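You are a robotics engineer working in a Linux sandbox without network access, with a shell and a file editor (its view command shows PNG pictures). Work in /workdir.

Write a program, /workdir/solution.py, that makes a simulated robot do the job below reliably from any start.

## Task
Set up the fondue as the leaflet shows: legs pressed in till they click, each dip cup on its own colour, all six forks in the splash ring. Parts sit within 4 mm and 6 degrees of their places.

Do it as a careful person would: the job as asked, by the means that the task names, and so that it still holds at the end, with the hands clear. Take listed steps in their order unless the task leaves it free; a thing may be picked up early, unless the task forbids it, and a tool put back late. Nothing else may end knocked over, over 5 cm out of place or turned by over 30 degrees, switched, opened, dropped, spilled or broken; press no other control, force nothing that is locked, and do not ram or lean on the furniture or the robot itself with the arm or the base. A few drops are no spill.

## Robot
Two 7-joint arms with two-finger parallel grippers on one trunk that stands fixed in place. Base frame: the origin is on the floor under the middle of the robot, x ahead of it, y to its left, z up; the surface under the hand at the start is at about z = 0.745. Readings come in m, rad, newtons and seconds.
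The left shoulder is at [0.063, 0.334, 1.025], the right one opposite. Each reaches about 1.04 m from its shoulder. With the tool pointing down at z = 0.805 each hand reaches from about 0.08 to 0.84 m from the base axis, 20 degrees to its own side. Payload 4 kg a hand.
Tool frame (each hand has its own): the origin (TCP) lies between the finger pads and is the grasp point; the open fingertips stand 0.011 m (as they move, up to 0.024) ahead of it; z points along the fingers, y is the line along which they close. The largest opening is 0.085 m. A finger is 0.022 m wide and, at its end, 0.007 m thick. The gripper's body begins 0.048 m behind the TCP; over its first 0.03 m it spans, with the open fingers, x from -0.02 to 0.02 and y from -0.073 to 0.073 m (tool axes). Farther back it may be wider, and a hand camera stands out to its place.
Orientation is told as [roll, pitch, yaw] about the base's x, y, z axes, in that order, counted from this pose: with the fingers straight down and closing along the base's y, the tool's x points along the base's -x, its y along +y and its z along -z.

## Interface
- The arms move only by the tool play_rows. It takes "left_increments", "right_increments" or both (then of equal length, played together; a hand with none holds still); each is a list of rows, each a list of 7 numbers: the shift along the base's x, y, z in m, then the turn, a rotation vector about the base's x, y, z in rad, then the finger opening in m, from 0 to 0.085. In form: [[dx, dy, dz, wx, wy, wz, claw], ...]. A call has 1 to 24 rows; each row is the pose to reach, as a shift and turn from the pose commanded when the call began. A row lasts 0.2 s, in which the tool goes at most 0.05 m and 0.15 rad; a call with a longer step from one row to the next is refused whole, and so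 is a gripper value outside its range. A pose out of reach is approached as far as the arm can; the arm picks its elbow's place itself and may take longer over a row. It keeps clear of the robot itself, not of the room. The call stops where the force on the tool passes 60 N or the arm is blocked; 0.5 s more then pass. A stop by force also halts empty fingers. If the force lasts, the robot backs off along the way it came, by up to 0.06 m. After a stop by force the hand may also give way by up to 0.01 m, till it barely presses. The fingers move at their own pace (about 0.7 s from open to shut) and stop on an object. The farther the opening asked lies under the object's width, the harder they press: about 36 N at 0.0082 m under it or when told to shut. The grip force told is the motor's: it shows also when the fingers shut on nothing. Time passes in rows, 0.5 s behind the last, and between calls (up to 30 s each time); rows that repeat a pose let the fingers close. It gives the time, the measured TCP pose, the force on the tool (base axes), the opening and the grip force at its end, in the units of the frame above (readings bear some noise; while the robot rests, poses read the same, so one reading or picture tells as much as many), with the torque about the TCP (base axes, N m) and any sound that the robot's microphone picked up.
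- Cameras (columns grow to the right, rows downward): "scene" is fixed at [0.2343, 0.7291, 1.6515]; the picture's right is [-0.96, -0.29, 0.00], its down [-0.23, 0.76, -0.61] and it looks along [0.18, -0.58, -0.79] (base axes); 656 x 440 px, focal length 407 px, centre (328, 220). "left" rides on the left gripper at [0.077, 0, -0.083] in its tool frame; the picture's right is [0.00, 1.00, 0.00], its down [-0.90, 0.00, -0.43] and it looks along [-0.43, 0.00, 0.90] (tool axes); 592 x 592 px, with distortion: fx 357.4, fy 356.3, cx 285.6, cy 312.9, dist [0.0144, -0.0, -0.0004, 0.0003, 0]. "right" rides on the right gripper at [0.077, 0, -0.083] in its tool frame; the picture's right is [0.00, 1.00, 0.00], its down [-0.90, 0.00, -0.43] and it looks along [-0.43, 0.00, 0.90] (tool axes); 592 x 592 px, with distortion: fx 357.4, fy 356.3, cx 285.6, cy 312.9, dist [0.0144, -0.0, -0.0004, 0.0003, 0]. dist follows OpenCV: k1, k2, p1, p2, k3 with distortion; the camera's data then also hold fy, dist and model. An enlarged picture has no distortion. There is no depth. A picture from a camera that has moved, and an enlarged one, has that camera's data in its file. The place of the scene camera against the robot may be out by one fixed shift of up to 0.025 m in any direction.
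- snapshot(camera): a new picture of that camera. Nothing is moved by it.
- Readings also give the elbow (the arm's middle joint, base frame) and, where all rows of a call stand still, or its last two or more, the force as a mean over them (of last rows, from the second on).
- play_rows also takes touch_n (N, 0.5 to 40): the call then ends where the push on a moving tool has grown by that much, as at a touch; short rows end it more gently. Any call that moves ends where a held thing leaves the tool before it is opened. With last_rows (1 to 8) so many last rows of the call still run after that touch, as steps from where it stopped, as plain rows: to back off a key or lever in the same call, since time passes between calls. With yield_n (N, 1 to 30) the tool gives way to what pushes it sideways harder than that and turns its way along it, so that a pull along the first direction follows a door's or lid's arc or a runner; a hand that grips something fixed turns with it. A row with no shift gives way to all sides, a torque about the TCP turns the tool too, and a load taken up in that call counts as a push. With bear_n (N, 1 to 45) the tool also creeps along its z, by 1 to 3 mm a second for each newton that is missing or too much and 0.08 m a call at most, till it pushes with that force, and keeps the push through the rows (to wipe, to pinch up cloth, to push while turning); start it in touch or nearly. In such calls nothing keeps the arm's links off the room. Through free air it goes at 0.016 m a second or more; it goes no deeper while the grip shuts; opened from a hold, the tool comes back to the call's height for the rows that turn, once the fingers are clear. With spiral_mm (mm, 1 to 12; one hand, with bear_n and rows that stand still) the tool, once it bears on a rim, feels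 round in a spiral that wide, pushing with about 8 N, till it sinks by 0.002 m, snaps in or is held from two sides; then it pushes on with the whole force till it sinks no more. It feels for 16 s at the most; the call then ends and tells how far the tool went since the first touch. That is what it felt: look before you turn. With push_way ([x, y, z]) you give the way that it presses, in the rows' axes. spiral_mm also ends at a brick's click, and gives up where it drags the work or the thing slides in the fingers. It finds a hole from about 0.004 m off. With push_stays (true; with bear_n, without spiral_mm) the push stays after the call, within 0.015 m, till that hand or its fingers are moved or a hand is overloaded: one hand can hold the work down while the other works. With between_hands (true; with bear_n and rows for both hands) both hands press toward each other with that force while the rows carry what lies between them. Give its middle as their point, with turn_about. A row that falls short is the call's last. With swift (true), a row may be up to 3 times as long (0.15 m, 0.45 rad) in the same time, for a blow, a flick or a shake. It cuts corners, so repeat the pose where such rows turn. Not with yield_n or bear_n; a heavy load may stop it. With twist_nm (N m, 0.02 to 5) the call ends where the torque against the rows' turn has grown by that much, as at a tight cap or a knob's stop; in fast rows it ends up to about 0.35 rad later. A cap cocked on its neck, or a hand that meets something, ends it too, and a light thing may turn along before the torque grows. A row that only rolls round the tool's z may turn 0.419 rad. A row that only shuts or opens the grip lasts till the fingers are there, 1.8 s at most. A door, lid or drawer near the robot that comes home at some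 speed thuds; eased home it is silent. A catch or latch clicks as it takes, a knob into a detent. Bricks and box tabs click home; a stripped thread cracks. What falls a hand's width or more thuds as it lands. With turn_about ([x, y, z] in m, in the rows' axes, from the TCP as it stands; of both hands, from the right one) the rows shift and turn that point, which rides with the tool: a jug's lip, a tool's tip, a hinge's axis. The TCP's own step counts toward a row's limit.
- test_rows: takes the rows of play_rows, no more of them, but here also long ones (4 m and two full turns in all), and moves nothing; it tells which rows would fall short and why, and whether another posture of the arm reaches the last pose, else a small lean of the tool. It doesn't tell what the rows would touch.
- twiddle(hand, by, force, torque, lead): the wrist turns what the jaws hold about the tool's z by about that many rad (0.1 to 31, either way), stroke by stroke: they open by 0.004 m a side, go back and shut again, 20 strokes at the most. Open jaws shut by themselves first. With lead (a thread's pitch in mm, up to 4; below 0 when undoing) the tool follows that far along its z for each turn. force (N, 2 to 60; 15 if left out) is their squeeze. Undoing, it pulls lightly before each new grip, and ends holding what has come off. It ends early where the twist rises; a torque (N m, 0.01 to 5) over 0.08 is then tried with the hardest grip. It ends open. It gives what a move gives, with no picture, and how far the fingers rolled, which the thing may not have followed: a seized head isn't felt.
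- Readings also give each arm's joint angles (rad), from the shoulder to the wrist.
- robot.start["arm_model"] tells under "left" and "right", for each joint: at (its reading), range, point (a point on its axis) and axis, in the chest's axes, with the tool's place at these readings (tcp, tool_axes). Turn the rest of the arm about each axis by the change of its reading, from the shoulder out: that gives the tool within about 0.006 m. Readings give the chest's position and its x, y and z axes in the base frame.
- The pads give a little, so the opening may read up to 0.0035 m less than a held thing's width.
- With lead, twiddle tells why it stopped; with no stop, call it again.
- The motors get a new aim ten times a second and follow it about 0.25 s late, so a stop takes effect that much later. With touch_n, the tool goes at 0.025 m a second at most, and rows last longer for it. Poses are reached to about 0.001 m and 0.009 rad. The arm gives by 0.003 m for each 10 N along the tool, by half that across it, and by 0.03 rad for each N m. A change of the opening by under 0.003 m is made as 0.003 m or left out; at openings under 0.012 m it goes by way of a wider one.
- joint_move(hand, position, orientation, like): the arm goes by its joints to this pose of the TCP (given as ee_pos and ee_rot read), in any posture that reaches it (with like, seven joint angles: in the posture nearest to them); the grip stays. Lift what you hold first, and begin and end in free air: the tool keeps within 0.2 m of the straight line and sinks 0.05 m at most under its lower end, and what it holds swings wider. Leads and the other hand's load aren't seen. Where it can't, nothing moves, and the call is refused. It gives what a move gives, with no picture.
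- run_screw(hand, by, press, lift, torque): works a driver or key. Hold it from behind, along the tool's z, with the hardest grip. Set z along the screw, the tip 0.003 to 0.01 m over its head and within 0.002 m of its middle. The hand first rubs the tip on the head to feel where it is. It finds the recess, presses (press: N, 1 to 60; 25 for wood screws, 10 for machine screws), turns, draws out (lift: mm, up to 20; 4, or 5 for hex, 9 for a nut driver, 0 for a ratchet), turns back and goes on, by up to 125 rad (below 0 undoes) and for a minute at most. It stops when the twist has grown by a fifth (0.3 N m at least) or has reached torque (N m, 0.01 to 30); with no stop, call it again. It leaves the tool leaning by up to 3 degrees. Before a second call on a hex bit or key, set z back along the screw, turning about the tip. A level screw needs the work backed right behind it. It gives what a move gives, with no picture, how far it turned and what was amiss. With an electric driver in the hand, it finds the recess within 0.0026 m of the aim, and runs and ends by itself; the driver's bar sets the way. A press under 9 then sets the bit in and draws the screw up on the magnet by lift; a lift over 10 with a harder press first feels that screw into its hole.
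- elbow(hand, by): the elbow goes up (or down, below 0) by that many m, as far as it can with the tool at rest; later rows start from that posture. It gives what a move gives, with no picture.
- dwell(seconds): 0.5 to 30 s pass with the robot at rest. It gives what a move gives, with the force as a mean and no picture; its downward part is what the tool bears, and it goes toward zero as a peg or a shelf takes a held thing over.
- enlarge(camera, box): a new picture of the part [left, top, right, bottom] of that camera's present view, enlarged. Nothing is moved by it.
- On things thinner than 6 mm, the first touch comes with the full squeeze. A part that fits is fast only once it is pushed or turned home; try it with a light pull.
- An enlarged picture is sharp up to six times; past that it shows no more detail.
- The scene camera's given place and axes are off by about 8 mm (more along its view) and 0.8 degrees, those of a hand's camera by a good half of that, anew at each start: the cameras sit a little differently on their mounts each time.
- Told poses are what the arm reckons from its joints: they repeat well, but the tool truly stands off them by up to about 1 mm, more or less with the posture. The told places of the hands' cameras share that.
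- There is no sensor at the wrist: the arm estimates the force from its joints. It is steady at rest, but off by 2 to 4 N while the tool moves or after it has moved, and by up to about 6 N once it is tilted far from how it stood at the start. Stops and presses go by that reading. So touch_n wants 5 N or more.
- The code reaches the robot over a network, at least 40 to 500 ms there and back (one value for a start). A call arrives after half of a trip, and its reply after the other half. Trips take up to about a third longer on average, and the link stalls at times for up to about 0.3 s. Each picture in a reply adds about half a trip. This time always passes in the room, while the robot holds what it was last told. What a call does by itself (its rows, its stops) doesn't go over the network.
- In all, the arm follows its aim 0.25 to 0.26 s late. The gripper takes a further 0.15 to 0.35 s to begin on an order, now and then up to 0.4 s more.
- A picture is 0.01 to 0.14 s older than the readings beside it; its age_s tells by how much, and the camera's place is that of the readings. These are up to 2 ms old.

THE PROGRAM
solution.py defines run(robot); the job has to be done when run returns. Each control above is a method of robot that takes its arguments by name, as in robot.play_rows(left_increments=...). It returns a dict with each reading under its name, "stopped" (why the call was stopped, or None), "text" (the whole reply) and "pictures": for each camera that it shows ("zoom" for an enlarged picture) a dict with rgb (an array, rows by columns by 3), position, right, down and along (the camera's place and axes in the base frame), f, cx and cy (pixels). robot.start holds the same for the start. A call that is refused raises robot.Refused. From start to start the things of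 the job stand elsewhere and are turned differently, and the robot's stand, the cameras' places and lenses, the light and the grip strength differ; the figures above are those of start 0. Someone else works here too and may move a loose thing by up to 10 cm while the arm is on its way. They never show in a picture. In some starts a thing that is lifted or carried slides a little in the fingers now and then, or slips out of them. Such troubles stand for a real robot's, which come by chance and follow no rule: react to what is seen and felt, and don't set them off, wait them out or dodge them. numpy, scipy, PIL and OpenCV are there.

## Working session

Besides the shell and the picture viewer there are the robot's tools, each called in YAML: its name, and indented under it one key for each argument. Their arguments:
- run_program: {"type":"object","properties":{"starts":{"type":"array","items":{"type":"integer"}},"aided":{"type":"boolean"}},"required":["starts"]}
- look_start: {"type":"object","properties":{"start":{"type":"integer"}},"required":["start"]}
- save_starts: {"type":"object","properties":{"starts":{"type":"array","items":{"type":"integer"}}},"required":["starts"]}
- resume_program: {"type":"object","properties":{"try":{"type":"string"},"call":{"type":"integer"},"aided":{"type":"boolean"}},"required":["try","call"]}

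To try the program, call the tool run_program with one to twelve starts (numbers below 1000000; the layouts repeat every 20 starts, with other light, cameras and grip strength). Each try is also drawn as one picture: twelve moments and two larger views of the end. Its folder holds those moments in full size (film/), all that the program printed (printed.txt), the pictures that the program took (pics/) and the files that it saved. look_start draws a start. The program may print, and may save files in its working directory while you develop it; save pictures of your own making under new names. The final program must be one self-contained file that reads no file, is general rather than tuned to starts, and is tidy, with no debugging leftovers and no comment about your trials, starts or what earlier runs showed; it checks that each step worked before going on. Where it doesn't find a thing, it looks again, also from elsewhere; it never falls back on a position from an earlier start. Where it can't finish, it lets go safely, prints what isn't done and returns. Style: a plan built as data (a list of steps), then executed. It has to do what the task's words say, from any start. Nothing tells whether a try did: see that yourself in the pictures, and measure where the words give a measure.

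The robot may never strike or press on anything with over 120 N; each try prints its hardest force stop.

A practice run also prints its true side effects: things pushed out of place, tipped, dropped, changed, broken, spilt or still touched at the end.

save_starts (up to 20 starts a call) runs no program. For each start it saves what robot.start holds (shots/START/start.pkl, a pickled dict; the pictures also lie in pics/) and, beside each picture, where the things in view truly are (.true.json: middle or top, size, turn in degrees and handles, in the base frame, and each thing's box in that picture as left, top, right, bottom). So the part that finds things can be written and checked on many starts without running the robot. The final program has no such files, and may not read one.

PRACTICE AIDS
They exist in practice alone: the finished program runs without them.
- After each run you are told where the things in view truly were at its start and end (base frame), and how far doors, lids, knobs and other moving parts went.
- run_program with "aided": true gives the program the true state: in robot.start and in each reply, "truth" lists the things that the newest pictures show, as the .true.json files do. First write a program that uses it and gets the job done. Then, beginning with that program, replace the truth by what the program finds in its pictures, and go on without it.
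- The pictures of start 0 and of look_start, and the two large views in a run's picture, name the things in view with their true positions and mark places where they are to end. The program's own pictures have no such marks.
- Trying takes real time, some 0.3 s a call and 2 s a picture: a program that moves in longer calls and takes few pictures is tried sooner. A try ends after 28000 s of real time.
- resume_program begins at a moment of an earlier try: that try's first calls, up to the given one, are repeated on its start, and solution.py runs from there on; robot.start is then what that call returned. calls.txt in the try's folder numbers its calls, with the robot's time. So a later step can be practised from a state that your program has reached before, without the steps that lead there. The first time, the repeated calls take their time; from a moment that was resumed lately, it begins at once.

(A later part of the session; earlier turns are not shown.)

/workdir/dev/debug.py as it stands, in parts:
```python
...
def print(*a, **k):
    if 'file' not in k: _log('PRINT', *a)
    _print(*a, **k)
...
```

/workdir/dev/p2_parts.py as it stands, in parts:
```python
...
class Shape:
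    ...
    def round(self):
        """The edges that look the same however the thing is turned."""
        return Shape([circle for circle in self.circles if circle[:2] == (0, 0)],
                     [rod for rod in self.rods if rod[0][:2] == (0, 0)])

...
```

View /tmp/a.png

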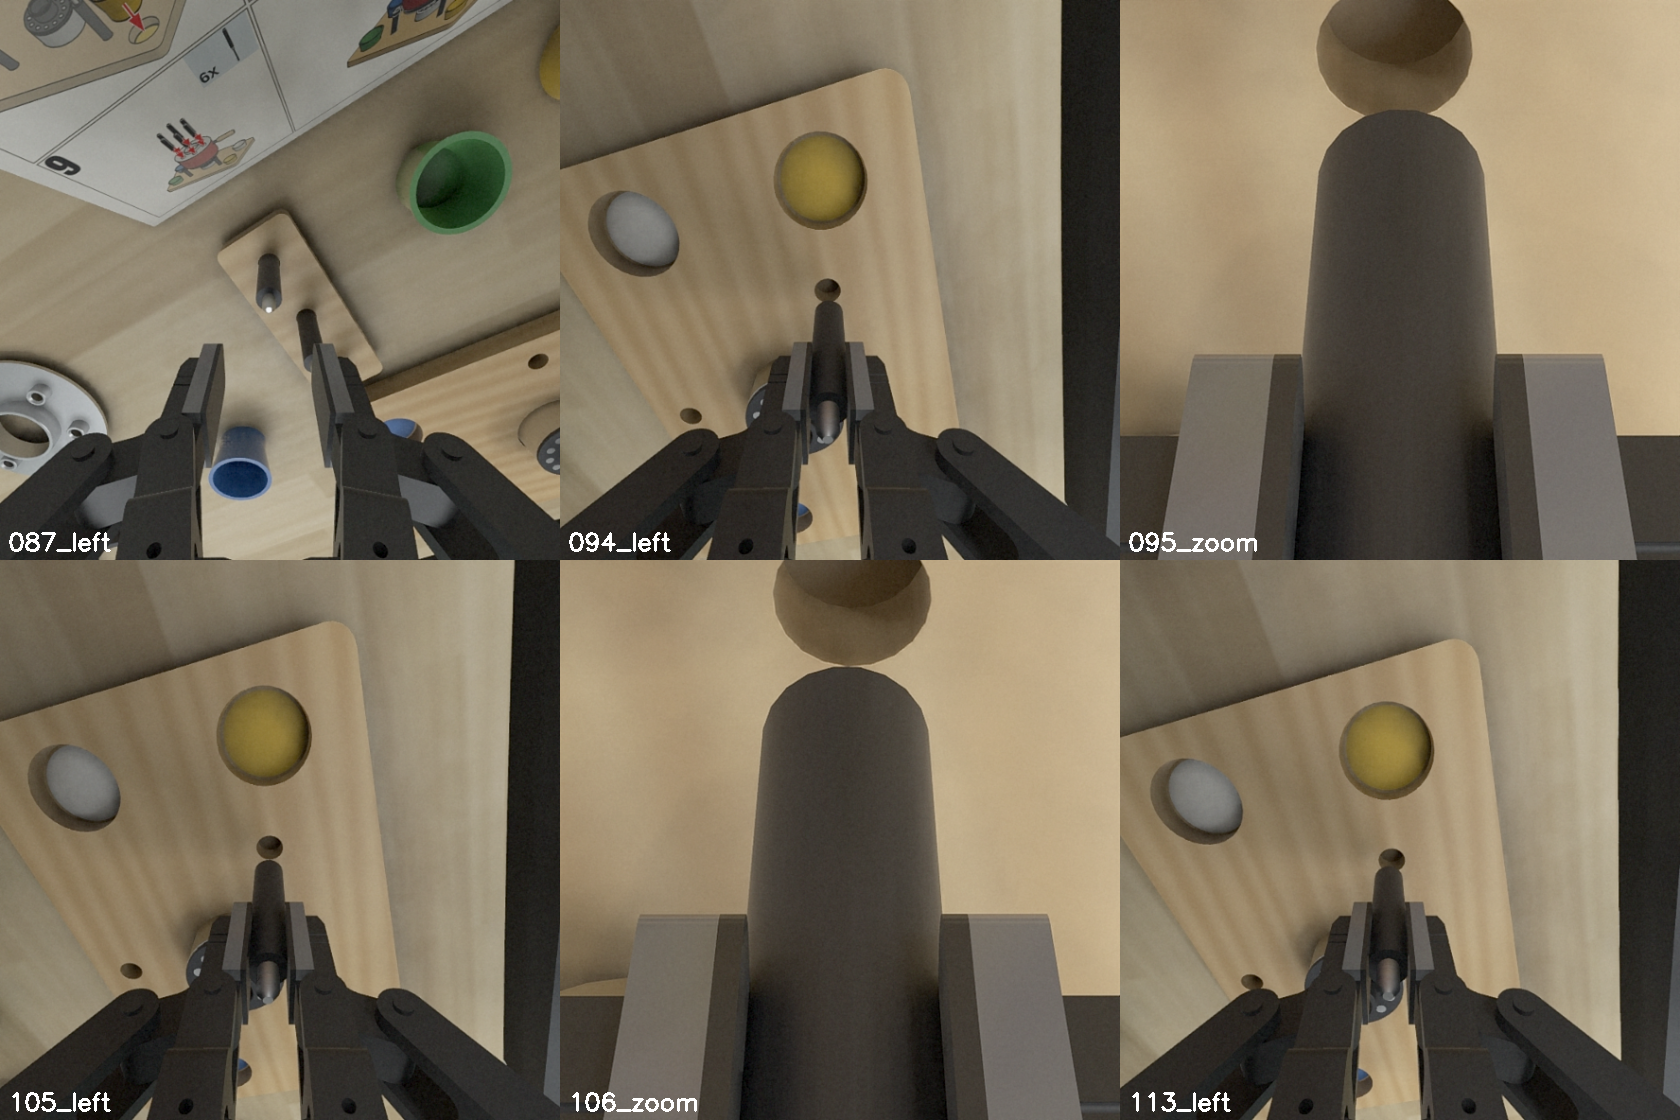

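```bash
cd /workdir; cat > dev/levels.py <<'E'
import re,glob,sys,collections,numpy as np
D=collections.defaultdict(list); A=collections.defaultdict(list); SP=[]
LV={'burner':8,'flame':35,'leg':8,'cup':8,'pot ring':76.7,'pot':81.8,'splash':159.9,'fork':98.5}
for r in sys.argv[1:]:
  for f in sorted(glob.glob(f'runs/{r}_*/log.txt')):
    k=None
    for l in open(f):
        m=re.search(r'STEP (.*?) \d+\.\ds',l)
        if m:
            n=m.group(1); k='cup' if 'dip' in n else n if n in LV else n.split()[0]; loads=0; seat='OPEN' not in l; touches=[]
        if k and '   load ' in l: loads+=1
        m=re.search(r"play_ . \{'touch_n': 7\} \[(.*?)\]",l)
        if m and k and loads: touches.append(float(m.group(1).split()[2]))
        if k and 'spiral_mm' in l: SP.append((f.split('/')[1],n,l[-95:].strip()))
        m=re.search(r'let go at .* level (\S+)',l)
        if m and k and seat:
            lv=float(m.group(1))-LV[k]
            if abs(lv)<12: D[k].append(lv)
            A[k].append(loads)
            if loads>1: print(f.split('/')[1],n,loads,round(lv,1),np.round(np.array(touches)-touches[-1],1))
for k in D: print(k,len(D[k]),'percentiles',np.round(np.percentile(D[k],[0,5,50,95,100]),1),'attempts',sorted(collections.Counter(A[k]).items()))
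for s in SP: print(*s)
E
python3 dev/levels.py 016 019 020 028 029 030
```

```text
016_start20 green dip cup 3 -0.7 [0.4 0.8 0. ]
016_start20 pot ring 3 -0.4 [7.7 9.5 0. ]
016_start22 leg 1 2 2.8 [9.6 0. ]
016_start24 blue dip cup 3 0.8 [0.1 0.  0. ]
019_start28 white dip cup 3 -1.2 [0.  0.5 0. ]
019_start29 leg 2 2 2.4 [9.3 0. ]
019_start31 leg 1 2 2.7 [9.1 0. ]
019_start32 leg 3 2 2.5 [10.4  0. ]
020_start38 leg 1 2 1.7 [10.  0.]
020_start39 yellow dip cup 2 0.2 [10.6  0. ]
020_start40 yellow dip cup 2 0.3 [7.4 0. ]
020_start41 yellow dip cup 2 0.2 [7.2 0. ]
020_start42 leg 1 2 2.1 [11.5  0. ]
028_start46 pot 5 -84.1 [79.7 79.7 79.3 84.   0. ]
028_start49 green dip cup 3 -0.3 [-0.2  0.   0. ]
028_start50 leg 1 2 1.7 [9.6 0. ]
028_start50 yellow dip cup 3 -0.7 [3.1 3.3 0. ]
029_start53 leg 1 2 2.2 [10.1  0. ]
030_start61 white dip cup 2 0.0 [6.9 0. ]
030_start62 green dip cup 3 0.0 [-0.1 -0.2  0. ]
030_start64 green dip cup 3 0.3 [-0.2  0.1  0. ]
030_start65 green dip cup 3 0.2 [7.1 7.6 0. ]
030_start66 leg 1 2 2.0 [0. 0.]
030_start66 yellow dip cup 2 0.6 [7.3 0. ]
030_start68 yellow dip cup 2 0.4 [7.5 0. ]
030_start71 leg 1 2 2.4 [9.2 0. ]
030_start71 leg 3 2 3.0 [10.9  0. ]
burner 52 percentiles [-1.1 -0.9 -0.1  0.8  0.8] attempts [(1, 52)]
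flame 52 percentiles [0.  0.2 0.5 0.9 1. ] attempts [(1, 52)]
leg 156 percentiles [1.3 1.7 2.1 2.6 3. ] attempts [(1, 145), (2, 11)]
cup 208 percentiles [-1.2 -0.2  0.2  0.6  0.8] attempts [(1, 194), (2, 6), (3, 8)]
pot ring 52 percentiles [-3.2 -0.2  0.2  0.4  0.6] attempts [(1, 51), (3, 1)]
pot 52 percentiles [-3.4 -2.6 -0.2  0.6  2.6] attempts [(1, 52), (5, 1)]
splash 52 percentiles [-0.6 -0.5 -0.1  0.3  2.6] attempts [(1, 52)]
fork 306 percentiles [-2.  -0.9 -0.2  1.6  4. ] attempts [(1, 306)]
016_start20 green dip cup sank and bears again, or is held from two sides; the commanded pose is now the measured one']
016_start24 blue dip cup sank and bears again, or is held from two sides; the commanded pose is now the measured one']
019_start28 white dip cup sank and bears again, or is held from two sides; the commanded pose is now the measured one']
028_start46 pot .7 q3 -0.054 q7 0.628 ['the left tool went since the first touch: [-0.0006, 0.0006, -0.0004]']
028_start46 pot sank and bears again, or is held from two sides; the commanded pose is now the measured one']
028_start49 green dip cup sank and bears again, or is held from two sides; the commanded pose is now the measured one']
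028_start50 yellow dip cup sank and bears again, or is held from two sides; the commanded pose is now the measured one']
030_start62 green dip cup sank and bears again, or is held from two sides; the commanded pose is now the measured one']
030_start64 green dip cup sank and bears again, or is held from two sides; the commanded pose is now the measured one']
```

```bash
cd /workdir && md5sum solution.py && wc -l solution.py dev/p[1-9]*.py && ls keep && cat dev/p7_job.py
```

```text
842991412786883eb1439b2967de797a  solution.py
  1770 solution.py
   135 dev/p1_base.py
   180 dev/p2_parts.py
   207 dev/p3_see.py
   151 dev/p4_arm.py
   170 dev/p5_find.py
   105 dev/p5b_stray.py
   351 dev/p6_room.py
   471 dev/p7_job.py
  3540 total
dev_013
dev_015
dev_021
dev_022
dev_028
dev_030


# ---------------------------------------------------------------- doing the job

FIRST_LOOKS = [(0.42, 0.12, 1.08), (0.55, 0.05, 1.10), (0.36, -0.02, 1.10), (0.45, 0.25, 1.10)]
SURVEY = [(-0.04, 0.08, 1.08), (0.17, 0.08, 1.06), (0.2, 0.30, 1.07), (0.0, 0.33, 1.10)]
BEYOND_DOUBT, PLAIN, STRAY_SURE = 0.7, 0.55, 0.42
TOUCH = 7
TRIES = 9


class Job:
    def __init__(self, robot):
        self.readings = dict(robot.start)
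        self.arms = [Arm(robot, self.readings, "left", 1), Arm(robot, self.readings, "right", -1)]
        self.room = None
        self.busy = None  # the arm that is away from its rest
        self.move = None  # the move that it makes
        self.load = None  # the part that it holds, with its pose in the tool frame
        self.tours = 0

    # ------------------------------------------------------------ getting about

    def rest_pose(self, arm):
        return arm.facing(0.33, self.room.middle + 0.44 * arm.side if self.room else 0.33 * arm.side, 1.14)

    def rest(self):
        if self.busy:
            self.travel(self.busy, self.rest_pose(self.busy))
            self.busy = None

    def travel(self, arm, goal, opening=None):
        """Bring the hand to the goal over the top of what stands between; the fingers are set up there."""
        if self.busy is not arm:
            self.rest()
            self.busy = arm
        points = hand_points(round(max(arm.width, opening or 0), 3))
        up, over = self.room.route(arm, goal, np.vstack([points, *(self.load.blocks() if self.load else [])]))
        for go, pose in ((arm.move, up), (arm.swing, over), (arm.move, goal)):
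            if np.abs(pose - arm.aim).max() > 1e-4:
                there = go(pose) or (not arm.stopped and arm.move(pose))
                self.check_hold(arm)
                if not there:
                    raise Failed("the arm was stopped on its way")
            if opening and pose is up and abs(arm.width - min(opening, WIDEST)) > 3 * MM:
                arm.grip(opening)

    def check_hold(self, arm):
        if self.load and (arm.felt_slip or arm.width < 0.5 * self.move.grasp.width):
            self.load = None
            raise Failed("the part has slipped out of the fingers")

    # ------------------------------------------------------------ looking

    def tour(self, arm, places):
        """Views from places given against the board's middle, on the arm's own side."""
        x, y = self.room.board.pose[:2, 3]
        views = []
        for ahead, aside, height, *twist in places:
            self.travel(arm, arm.facing(x + ahead, y + aside * arm.side, height, *twist), WIDEST)
            views.append(arm.look())
        return views

    def look_over(self):
        """Views of the whole table, each time from somewhat different places."""
        self.tours += 1
        ahead, aside = around(5, 0.05)[2 * self.tours % 5]
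        places = [(x + ahead, y + aside, z, 0.4 + 0.4 * (self.tours % 3)) for x, y, z in SURVEY]
        arms = sorted(self.arms, key=lambda arm: arm is not self.busy)
        views = self.tour(arms[0], places) + self.tour(arms[1], places)
        if not self.follow_board(views):
            self.search_board(views)
        return views

    def look_round(self, place):
        """Close views of a place from all the sides that the hand can get to."""
        room, views = self.room, []
        arm = max(self.arms, key=lambda arm: arm.side * (place[1] - room.middle) + 0.2 * (arm is self.busy))
        for twist in (0.4, 1.9, 3.4, 4.9):
            for height in np.arange(0.13, 0.3, 0.02):
                pose = arm.facing(*place + height * UP, twist, back=0.04)
                if pose is not None and room.clearance(carry(pose, hand_points(WIDEST)), room.obstacles()) > 0.03:
                    self.travel(arm, pose, WIDEST)
                    views.append(arm.look())
                    break
        return views

    def sights_of(self, thing, views):
        """The views without what stands in front of this thing."""
        sights = []
        for view in views:
            eye = view.camera[:3, 3]
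            points = carry(thing.pose, thing.kind.shape.outline(carry(inverse(thing.pose), eye), 0.4)[0][0])
            if view.shows(view.project(points)).any() or view is views[0]:
                blocks = [block for other in self.room.things if other is not thing
                          for block in other.blocks_before(points, eye)]
                blocks += [carry(view.tool, block) for block in self.load.blocks()] if self.load else []
                sights.append(view.without(blocks))
        return sights

    def measure(self, views, thing, twist=np.pi):
        """Bring a standing thing's pose up to date. Tells whether it is there, or None if the views cannot tell."""
        kind, views = thing.kind, self.sights_of(thing, views)
        if agreement(views, kind.shape, thing.pose)[1] < 0.3:
            return None
        pose, _ = locate(views, kind, thing.pose, 4 * MM, twist)
        pose, support = fit(views, kind.shape, pose, (2 * MM, 2 * MM, MM, 0.02, 0.02, 0.03 if kind.folds else 1e-5),
                            frame(carry(pose, (0, 0, kind.top / 2))))
        thing.sureness = sureness_of(views, kind, pose, support)
        if thing.sureness > SURE:
            thing.pose = pose
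        return bool(thing.sureness > SURE)

    # ------------------------------------------------------------ the board

    def begin(self):
        """Bring the arms into a known posture, calibrate the cameras on the board and find the parts."""
        for arm in self.arms[::-1]:
            arm.move(raised(arm.aim, max(0.0, 1.1 - arm.aim[2, 3])))
            arm.swing(self.rest_pose(arm))
        self.busy = arm = self.arms[0]
        for place in FIRST_LOOKS:
            arm.swing(arm.facing(*place))
            board = find_board(arm.look())
            if board is not None:
                break
        else:
            raise Failed("the board was not found")
        self.room = room = Room(board)
        views = self.calibrated_views(self.arms[0]) + self.calibrated_views(self.arms[1])
        room.seat_colours = {spot: colour_of(tint(views, room.board.pose @ upright(*MM * np.array(spot), 0), 6, 8))
                             for spot in CUP_SEATS}
        if len(set(room.seat_colours.values())) < len(CUP_SEATS):
            raise Failed("the colours on the board could not be told apart")
        room.leaflet = find_leaflet(views, room.board.pose)
        room.loose = [thing for thing in self.find_standing(views) if thing.sureness > PLAIN]
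        if room.missing():
            self.find_standing(self.look_over())

    def calibrated_views(self, arm):
        """Calibrate the arm's camera. The second arm is also made to agree with the first on the board's place."""
        views, board = self.tour(arm, [(0, 0, 1.0, 2.1), (0, 0, 1.0, 0.4)] + SURVEY), self.room.board
        arm.mount, pose = calibrate(views, board.pose)
        if arm is self.arms[0]:
            board.pose = pose
        else:
            arm.error = difference(board.pose, pose)[0]
            arm.aim = frame(arm.error) @ arm.aim
        return [View(view.picture, frame(arm.error) @ view.tool, arm.mount, arm.width) for view in views]

    def follow_board(self, views):
        """Bring the board's pose up to date; False if the views show that it has gone."""
        board = self.room.board
        views = self.sights_of(board, views)
        if agreement(views, BOARD.shape, board.pose)[1] < 0.1:
            return True
        found, _ = best_near(views, BOARD.shape, board.pose, (3 * MM, 3 * MM, 0, 0, 0, 0.02),
                             (0.75 * MM, 0.75 * MM, 1, 1, 1, 0.005))
        pose, support = better_fit(views, BOARD.shape, board.pose, found, (MM, MM, 1e-5, 1e-5, 1e-5, 0.005))
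        if support > SURE:
            self.room.move_board(pose)
        return support > SURE

    def search_board(self, views):
        before = self.room.board.pose
        pose, _ = best_near(views, BOARD.shape, before, (0.12, 0.12, 0, 0, 0, 0.5), (6 * MM, 6 * MM, 1, 1, 1, 0.04))
        self.room.move_board(fit(views, BOARD.shape, pose, ON_TABLE, reaches=(5 * MM, *WIDE_REACHES))[0])
        if not self.follow_board(views):
            self.room.move_board(before)
            raise Failed("the board was not found again")

    # ------------------------------------------------------------ keeping track of the parts

    def find_standing(self, views):
        """Add the missing parts that stand on the table or in their holders. Gives those."""
        room = self.room
        built = [block for thing in room.placed.values() for block in thing.blocks()]
        found = recognise([view.without(built) for view in views], room.missing(), room.table, room.loose)
        room.loose += found
        room.note_holders()
        return found

    def examine(self, sort, place):
        """Look closely at a place; if a part of this sort is there, however it lies, add it."""
        views = [view.without(self.room.known_blocks()) for view in self.look_round(place)]
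        thing = however_it_lies(views, sort, place) if views else None
        if thing and thing.sureness > STRAY_SURE:
            if not thing.fallen:
                thing.pose, _ = locate(views, thing.kind, thing.pose, 3 * MM, np.pi)
            self.room.loose.append(thing)

    def suspects(self, sort, views, known):
        """Places where a missing part may lie, the likeliest first."""
        yield from (thing.middle for thing in known if thing.sort == sort)
        views = [view.without(self.room.known_blocks()) for view in views]
        guesses = [however_it_lies(views, sort, place) for place in coloured_places(views, sort, self.room.table, 8)]
        yield from (thing.middle for thing in sorted(guesses, key=lambda thing: -thing.sureness)[:4])

    def survey(self, step):
        """Take stock after a mishap, and search for this step's part if it is missing."""
        room, views = self.room, self.look_over()
        room.loose = [thing for thing in room.loose if thing.fallen or self.measure(views, thing) is not False]
        for seat in room.free_seats(step):
            seated = Thing(step.kind, seat, step.colour)
            if room.missing()[step.sort] and self.measure(views, seated) and self.inspect(step, seated):
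                room.loose += [seated] if seated.sureness > PLAIN else []
        doubtful = [thing for thing in room.loose if thing.fallen and thing.sort == step.sort]
        doubtful += [thing for thing in self.find_standing(views)
                     if thing.kind.all_round and thing.sureness < BEYOND_DOUBT and not room.in_holder(thing)]
        room.loose = [thing for thing in room.loose if thing not in doubtful]
        if step.kind.all_round and room.missing()[step.sort]:
            for place in self.suspects(step.sort, views, doubtful):
                self.examine(step.sort, place)
                if not room.missing()[step.sort]:
                    break

    def glance(self, step, thing):
        """Whether one view plainly shows the thing sitting right. How the pot is turned takes more than one."""
        if thing.kind is POT:
            return False
        views, before = [self.busy.look()], thing.pose
        if self.measure(views, thing, 0.15) and thing.sureness > PLAIN and self.room.sits_right(step, thing):
            return turned_so(self.sights_of(thing, views), thing.kind, thing.pose)
        thing.pose = before
        return False

    def inspect(self, step, thing):
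        """Whether close views from all sides show the thing, and show it sitting right."""
        views = self.look_round(thing.middle) or self.look_over()
        self.follow_board(views)
        return self.measure(views, thing) and self.room.sits_right(step, thing)

    # ------------------------------------------------------------ handling a part

    def take(self, move):
        arm, thing, grasp, kind = move.arm, move.thing, move.grasp, move.thing.kind
        self.room.tried += [(arm, pose @ grasp.pose) for pose in (thing.pose, move.goal)]
        self.travel(arm, raised(thing.pose @ grasp.pose, look_height(kind)), grasp.opening)
        if not thing.fallen:
            pose, sureness = locate(self.sights_of(thing, [arm.look()]), kind, thing.pose, 4 * MM, 0.06)
            if sureness < SURE:
                self.room.loose.remove(thing)
                raise Failed("the part is not where it was")
            moved, thing.pose = gap(pose, thing.pose), pose
            if moved > 2 * MM:
                arm.move(raised(pose @ grasp.pose, look_height(kind) - 0.02))
        tool = thing.pose @ grasp.pose
        if not arm.move(tool, 0.005, touch_n=TOUCH):
            if arm.pose[2, 3] - tool[2, 3] > 2.5 * MM:
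                raise Failed("the fingers met something on the way down")
            arm.move(raised(arm.aim, MM))
        arm.grip(0.0)
        if not 0.96 * grasp.width - 3 * MM < arm.width < max(grasp.width, kind.width * MM) + 3 * MM:
            arm.release(grasp.opening)
            raise Failed("the fingers did not close on the part")
        self.move, self.load = move, Thing(kind, inverse(arm.pose) @ thing.pose, thing.colour)
        self.room.loose.remove(thing)
        for pose in self.room.way_out(thing)[1:]:
            arm.move(pose @ inverse(self.load.pose), 0.005)
        arm.move(raised(arm.aim, lift_height(thing)), 0.02)
        self.check_hold(arm)

    def measure_load(self, arm, view):
        """See how the part really sits in the fingers."""
        kind, fallen = self.load.kind, self.move.thing.fallen
        shape = kind.all_round if fallen and not kind.holder else kind.in_hand or kind.shape
        pose = view.tool @ self.load.pose
        pivot = view.tool @ frame((0, 0, fingertip(arm.width) - np.ptp(kind.grip) / 2 * MM))
        views = [view]
        if kind.holder:
            view = copy(view)
            view.clear, view.slopes = np.ones_like(view.clear), {}
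            views = [view, arm.look_closely(view, carry(pose, [(0, 0, 0), (0, 0, 0.4 * kind.top)]))]
        sideways, down = 5 + 7 * np.sin(tilt_of(self.load.pose)), max(12, 0.75 * np.ptp(kind.grip))
        spans = (sideways * MM, 0, down * MM, kind.sway, 0.14, 0)
        steps = (MM, 1, MM, *[1.5 * MM / max(kind.top, kind.radius)] * 3)
        may_spin = kind.folds and not fallen
        slid, _ = best_near(views[:1], shape.round if may_spin else shape, pose, spans, steps, pivot)
        if may_spin:
            slid = turn_to(views, kind, slid, 0.25, MM)
        spread = (2 * MM, MM, 2 * MM, 0.015, 0.03, 0.015 if kind.folds or fallen else 1e-5)
        pose, support = better_fit(views, shape, pose, slid, spread, pivot, WIDE_REACHES[2:] + (0.4 * MM,))
        if support > SURE:
            self.load.pose = inverse(view.tool) @ pose

    def measure_host(self, step, view):
        """See where the seat really is."""
        if not self.follow_board([view]):
            raise Failed("the board is not where it was")
        host = self.room.placed[step.host]
        if host is not self.room.board:
            pose, support = fit(self.sights_of(host, [view]), host.kind.shape, host.pose,
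                                (MM, MM, 1e-5, 1e-5, 1e-5, 0.01 if host.kind.folds else 1e-5))
            if support > SURE:
                host.pose = pose

    def lower(self, arm, goal):
        """Lower the held part to the goal, till it touches."""
        kind, tool = self.load.kind, goal @ inverse(self.load.pose)
        if arm.move(raised(tool, (kind.entry + 8) * MM), 0.01):
            arm.move(raised(tool, -6 * MM), 0.005 if kind is FORK else 0.003, touch_n=TOUCH)
        self.check_hold(arm)

    def put(self, arm, step, goal):
        """Bring the held part into the seat at the goal."""
        kind, room = step.kind, self.room
        turned = inverse(room.seat_near(step, goal)) @ goal

        def seat():
            return room.seat_near(step, goal) @ turned

        def height_left():
            return carry(arm.pose @ self.load.pose - seat(), (0, 0, kind.top / 2))[2]

        self.travel(arm, raised(seat(), hover_height(kind)) @ inverse(self.load.pose))
        for attempt in range(4):
            view = arm.look()
            self.measure_load(arm, view)
            self.measure_host(step, view)
            self.lower(arm, seat())
            if height_left() > 4 * MM and attempt > 1 and kind is not FORK:
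                arm.feel_in()
            if height_left() < 4 * MM:
                return
            arm.move(raised(arm.aim, hover_height(kind) - height_left()), 0.02)
            self.check_hold(arm)
        raise Failed("the part does not go into its seat")

    def press_home(self, arm):
        """Press the held leg in till it clicks; if it slides in upright fingers, press on its shoulder."""
        leg = arm.pose @ self.load.pose
        if not arm.heard_click:
            arm.move(raised(arm.aim, -0.018), 0.0015, touch_n=20)
        clicked = arm.heard_click
        for force in (24, 36):
            if not clicked and not self.move.thing.fallen:
                arm.release(self.move.grasp.opening)
                over_shoulder = tool_on(carry(leg, (LEG_SHOULDER + 5) * MM * UP), arm.aim[:3, :3], 0, 0)
                arm.move(over_shoulder, 0.01)
                arm.grip(0.0)
                arm.move(raised(arm.aim, -0.036), 0.0015, touch_n=force)
                clicked = arm.heard_click
        self.load.pose = inverse(arm.pose) @ leg
        return clicked

    def let_go(self, arm):
        thing, self.load = replace(self.load, pose=arm.pose @ self.load.pose), None
        arm.release(self.move.grasp.opening)
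        self.room.loose.append(thing)
        arm.move(raised(arm.aim, look_height(thing.kind)), 0.02)
        return thing

    def set_down(self, arm, goal):
        self.travel(arm, raised(goal, hover_height(self.load.kind)) @ inverse(self.load.pose))
        self.measure_load(arm, arm.look())
        self.lower(arm, goal)
        return self.let_go(arm)

    def put_back(self, arm):
        """Return the held part to where it came from, or else set it down under the hand."""
        try:
            self.set_down(arm, self.move.thing.pose)
        except Failed:
            if self.load:
                arm.move(raised(arm.aim, TABLE - arm.aim[2, 3]), 0.005, touch_n=TOUCH)
                self.let_go(arm)

    # ------------------------------------------------------------ one step

    def choose(self, step, things):
        """The next move for a step. A part that has fallen or is half in its seat comes first."""
        room, options = self.room, []
        for thing in things:
            plan = self.arms, thing, room.seats_for(step, thing), room.obstacles(but=thing)
            move = room.move_to_seat(*plan)
            if move.cost == np.inf and (thing.fallen or len(things) == 1):
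                move = room.move_to_open(*plan)
            urgent = thing.fallen or gap(room.seat_near(step, thing.pose), thing.pose) < AT_SEAT
            options += [(not urgent, move.cost, move)] if move.cost < np.inf else []
        if not options:
            raise Failed("no grasp reaches the part" if things else "the part was not found")
        return min(options, key=lambda option: option[:2])[2]

    def advance(self, step):
        """Make one move: bring the step's part into its seat, or at least into a handier pose."""
        room = self.room
        things = [thing for thing in room.loose if thing.sort == step.sort]
        for thing in things:
            if not step.clicks and room.sits_right(step, thing):
                return room.settle(step, thing)
        move = self.choose(step, things)
        self.take(move)
        arm = move.arm
        if not move.to_seat:
            thing = self.set_down(arm, move.goal)
            room.loose.remove(thing)
            return self.examine(thing.sort, thing.middle)
        self.put(arm, step, move.goal)
        clicked = step.clicks and self.press_home(arm)
        thing = self.let_go(arm)
        if step.clicks and not clicked:
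            raise Failed("the leg did not click")
        thing.pose = upright(*thing.pose[:2, 3], move.goal[2, 3], yaw_of(thing.pose))
        if not (self.glance(step, thing) or clicked or self.inspect(step, thing)):
            raise Failed("the part does not sit right")
        room.settle(step, thing)

    def accomplish(self, step):
        """Keep at a step till it is done, and take stock after each mishap."""
        self.room.tried, mishap = [], False
        for _ in range(TRIES):
            try:
                if mishap:
                    self.survey(step)
                mishap = False
                self.advance(step)
            except Failed as trouble:
                print(f"{step.name}: {trouble}")
                mishap = True
                if self.load:
                    self.put_back(self.busy)
            if step.name in self.room.placed:
                return
        raise Failed(f"gave up on the {step.name}")

    # ------------------------------------------------------------ the whole job

    def undone(self, plan):
        return [step for step in plan if not self.room or step.name not in self.room.placed]

    def review(self, plan):
        """Strike off the cups and forks that have left their seats."""
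        room, views = self.room, self.look_over()
        for step in plan:
            thing = room.placed[step.name]
            if step.kind in (CUP, FORK):
                in_order = self.measure(views, thing) is not False and room.sits_right(step, thing)
                if not (in_order or self.inspect(step, thing)):
                    print(f"{step.name}: it has left its seat")
                    del room.placed[step.name]
                    room.loose += [] if room.sits_right(step, thing) else [thing]

    def execute(self, plan):
        """Do the steps in their order, then look the result over and repeat what has come undone."""
        self.begin()
        for _ in range(3):
            if self.undone(plan):
                for step in self.undone(plan):
                    self.accomplish(step)
                self.review(plan)

    def withdraw(self):
        """Set down what is still held and take the hands clear."""
        if self.load:
            self.put_back(self.busy)
        if self.room:
            try:
                self.rest()
            except Failed:
                self.busy.move(raised(self.busy.aim, 0.15))


def run(robot):
    job = Job(robot)
    try:
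        job.execute(PLAN)
    except Exception as trouble:
        print("Stopped:", trouble)
    job.withdraw()
    undone = [step.name for step in job.undone(PLAN)]
    print("Not done: " + ", ".join(undone) if undone else "The fondue is set up.")
```

```bash
cd /workdir && cat dev/levels.py; ls; ls tries 2>/dev/null | tail -5; python3 dev/levels.py 029 030 2>&1 | tail -40
```

```text
import re,glob,sys,collections,numpy as np
D=collections.defaultdict(list); A=collections.defaultdict(list); SP=[]
LV={'burner':8,'flame':35,'leg':8,'cup':8,'pot ring':76.7,'pot':81.8,'splash':159.9,'fork':98.5}
for r in sys.argv[1:]:
  for f in sorted(glob.glob(f'runs/{r}_*/log.txt')):
    k=None
    for l in open(f):
        m=re.search(r'STEP (.*?) \d+\.\ds',l)
        if m:
            n=m.group(1); k='cup' if 'dip' in n else n if n in LV else n.split()[0]; loads=0; seat='OPEN' not in l; touches=[]
        if k and '   load ' in l: loads+=1
        m=re.search(r"play_ . \{'touch_n': 7\} \[(.*?)\]",l)
        if m and k and loads: touches.append(float(m.group(1).split()[2]))
        if k and 'spiral_mm' in l: SP.append((f.split('/')[1],n,l[-95:].strip()))
        m=re.search(r'let go at .* level (\S+)',l)
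        if m and k and seat:
            lv=float(m.group(1))-LV[k]
            if abs(lv)<12: D[k].append(lv)
            A[k].append(loads)
            if loads>1: print(f.split('/')[1],n,loads,round(lv,1),np.round(np.array(touches)-touches[-1],1))
for k in D: print(k,len(D[k]),'percentiles',np.round(np.percentile(D[k],[0,5,50,95,100]),1),'attempts',sorted(collections.Counter(A[k]).items()))
for s in SP: print(*s)
dev
keep
pics
runs
shots
solution.py
start0
029_start53 leg 1 2 2.2 [10.1  0. ]
030_start61 white dip cup 2 0.0 [6.9 0. ]
030_start62 green dip cup 3 0.0 [-0.1 -0.2  0. ]
030_start64 green dip cup 3 0.3 [-0.2  0.1  0. ]
030_start65 green dip cup 3 0.2 [7.1 7.6 0. ]
030_start66 leg 1 2 2.0 [0. 0.]
030_start66 yellow dip cup 2 0.6 [7.3 0. ]
030_start68 yellow dip cup 2 0.4 [7.5 0. ]
030_start71 leg 1 2 2.4 [9.2 0. ]
030_start71 leg 3 2 3.0 [10.9  0. ]
burner 20 percentiles [-1.  -0.9 -0.2  0.7  0.8] attempts [(1, 20)]
flame 20 percentiles [0.2 0.2 0.6 0.9 0.9] attempts [(1, 20)]
leg 60 percentiles [1.4 1.7 2.2 2.7 3. ] attempts [(1, 56), (2, 4)]
cup 80 percentiles [-0.6 -0.1  0.2  0.6  0.7] attempts [(1, 74), (2, 3), (3, 3)]
pot ring 20 percentiles [-0.1 -0.   0.2  0.4  0.6] attempts [(1, 20)]
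pot 20 percentiles [-0.6 -0.4  0.   0.6  2.3] attempts [(1, 20)]
splash 20 percentiles [-0.5 -0.3 -0.1  0.2  0.2] attempts [(1, 20)]
fork 120 percentiles [-1.1 -0.8 -0.1  1.5  3. ] attempts [(1, 120)]
030_start62 green dip cup sank and bears again, or is held from two sides; the commanded pose is now the measured one']
030_start64 green dip cup sank and bears again, or is held from two sides; the commanded pose is now the measured one']
```

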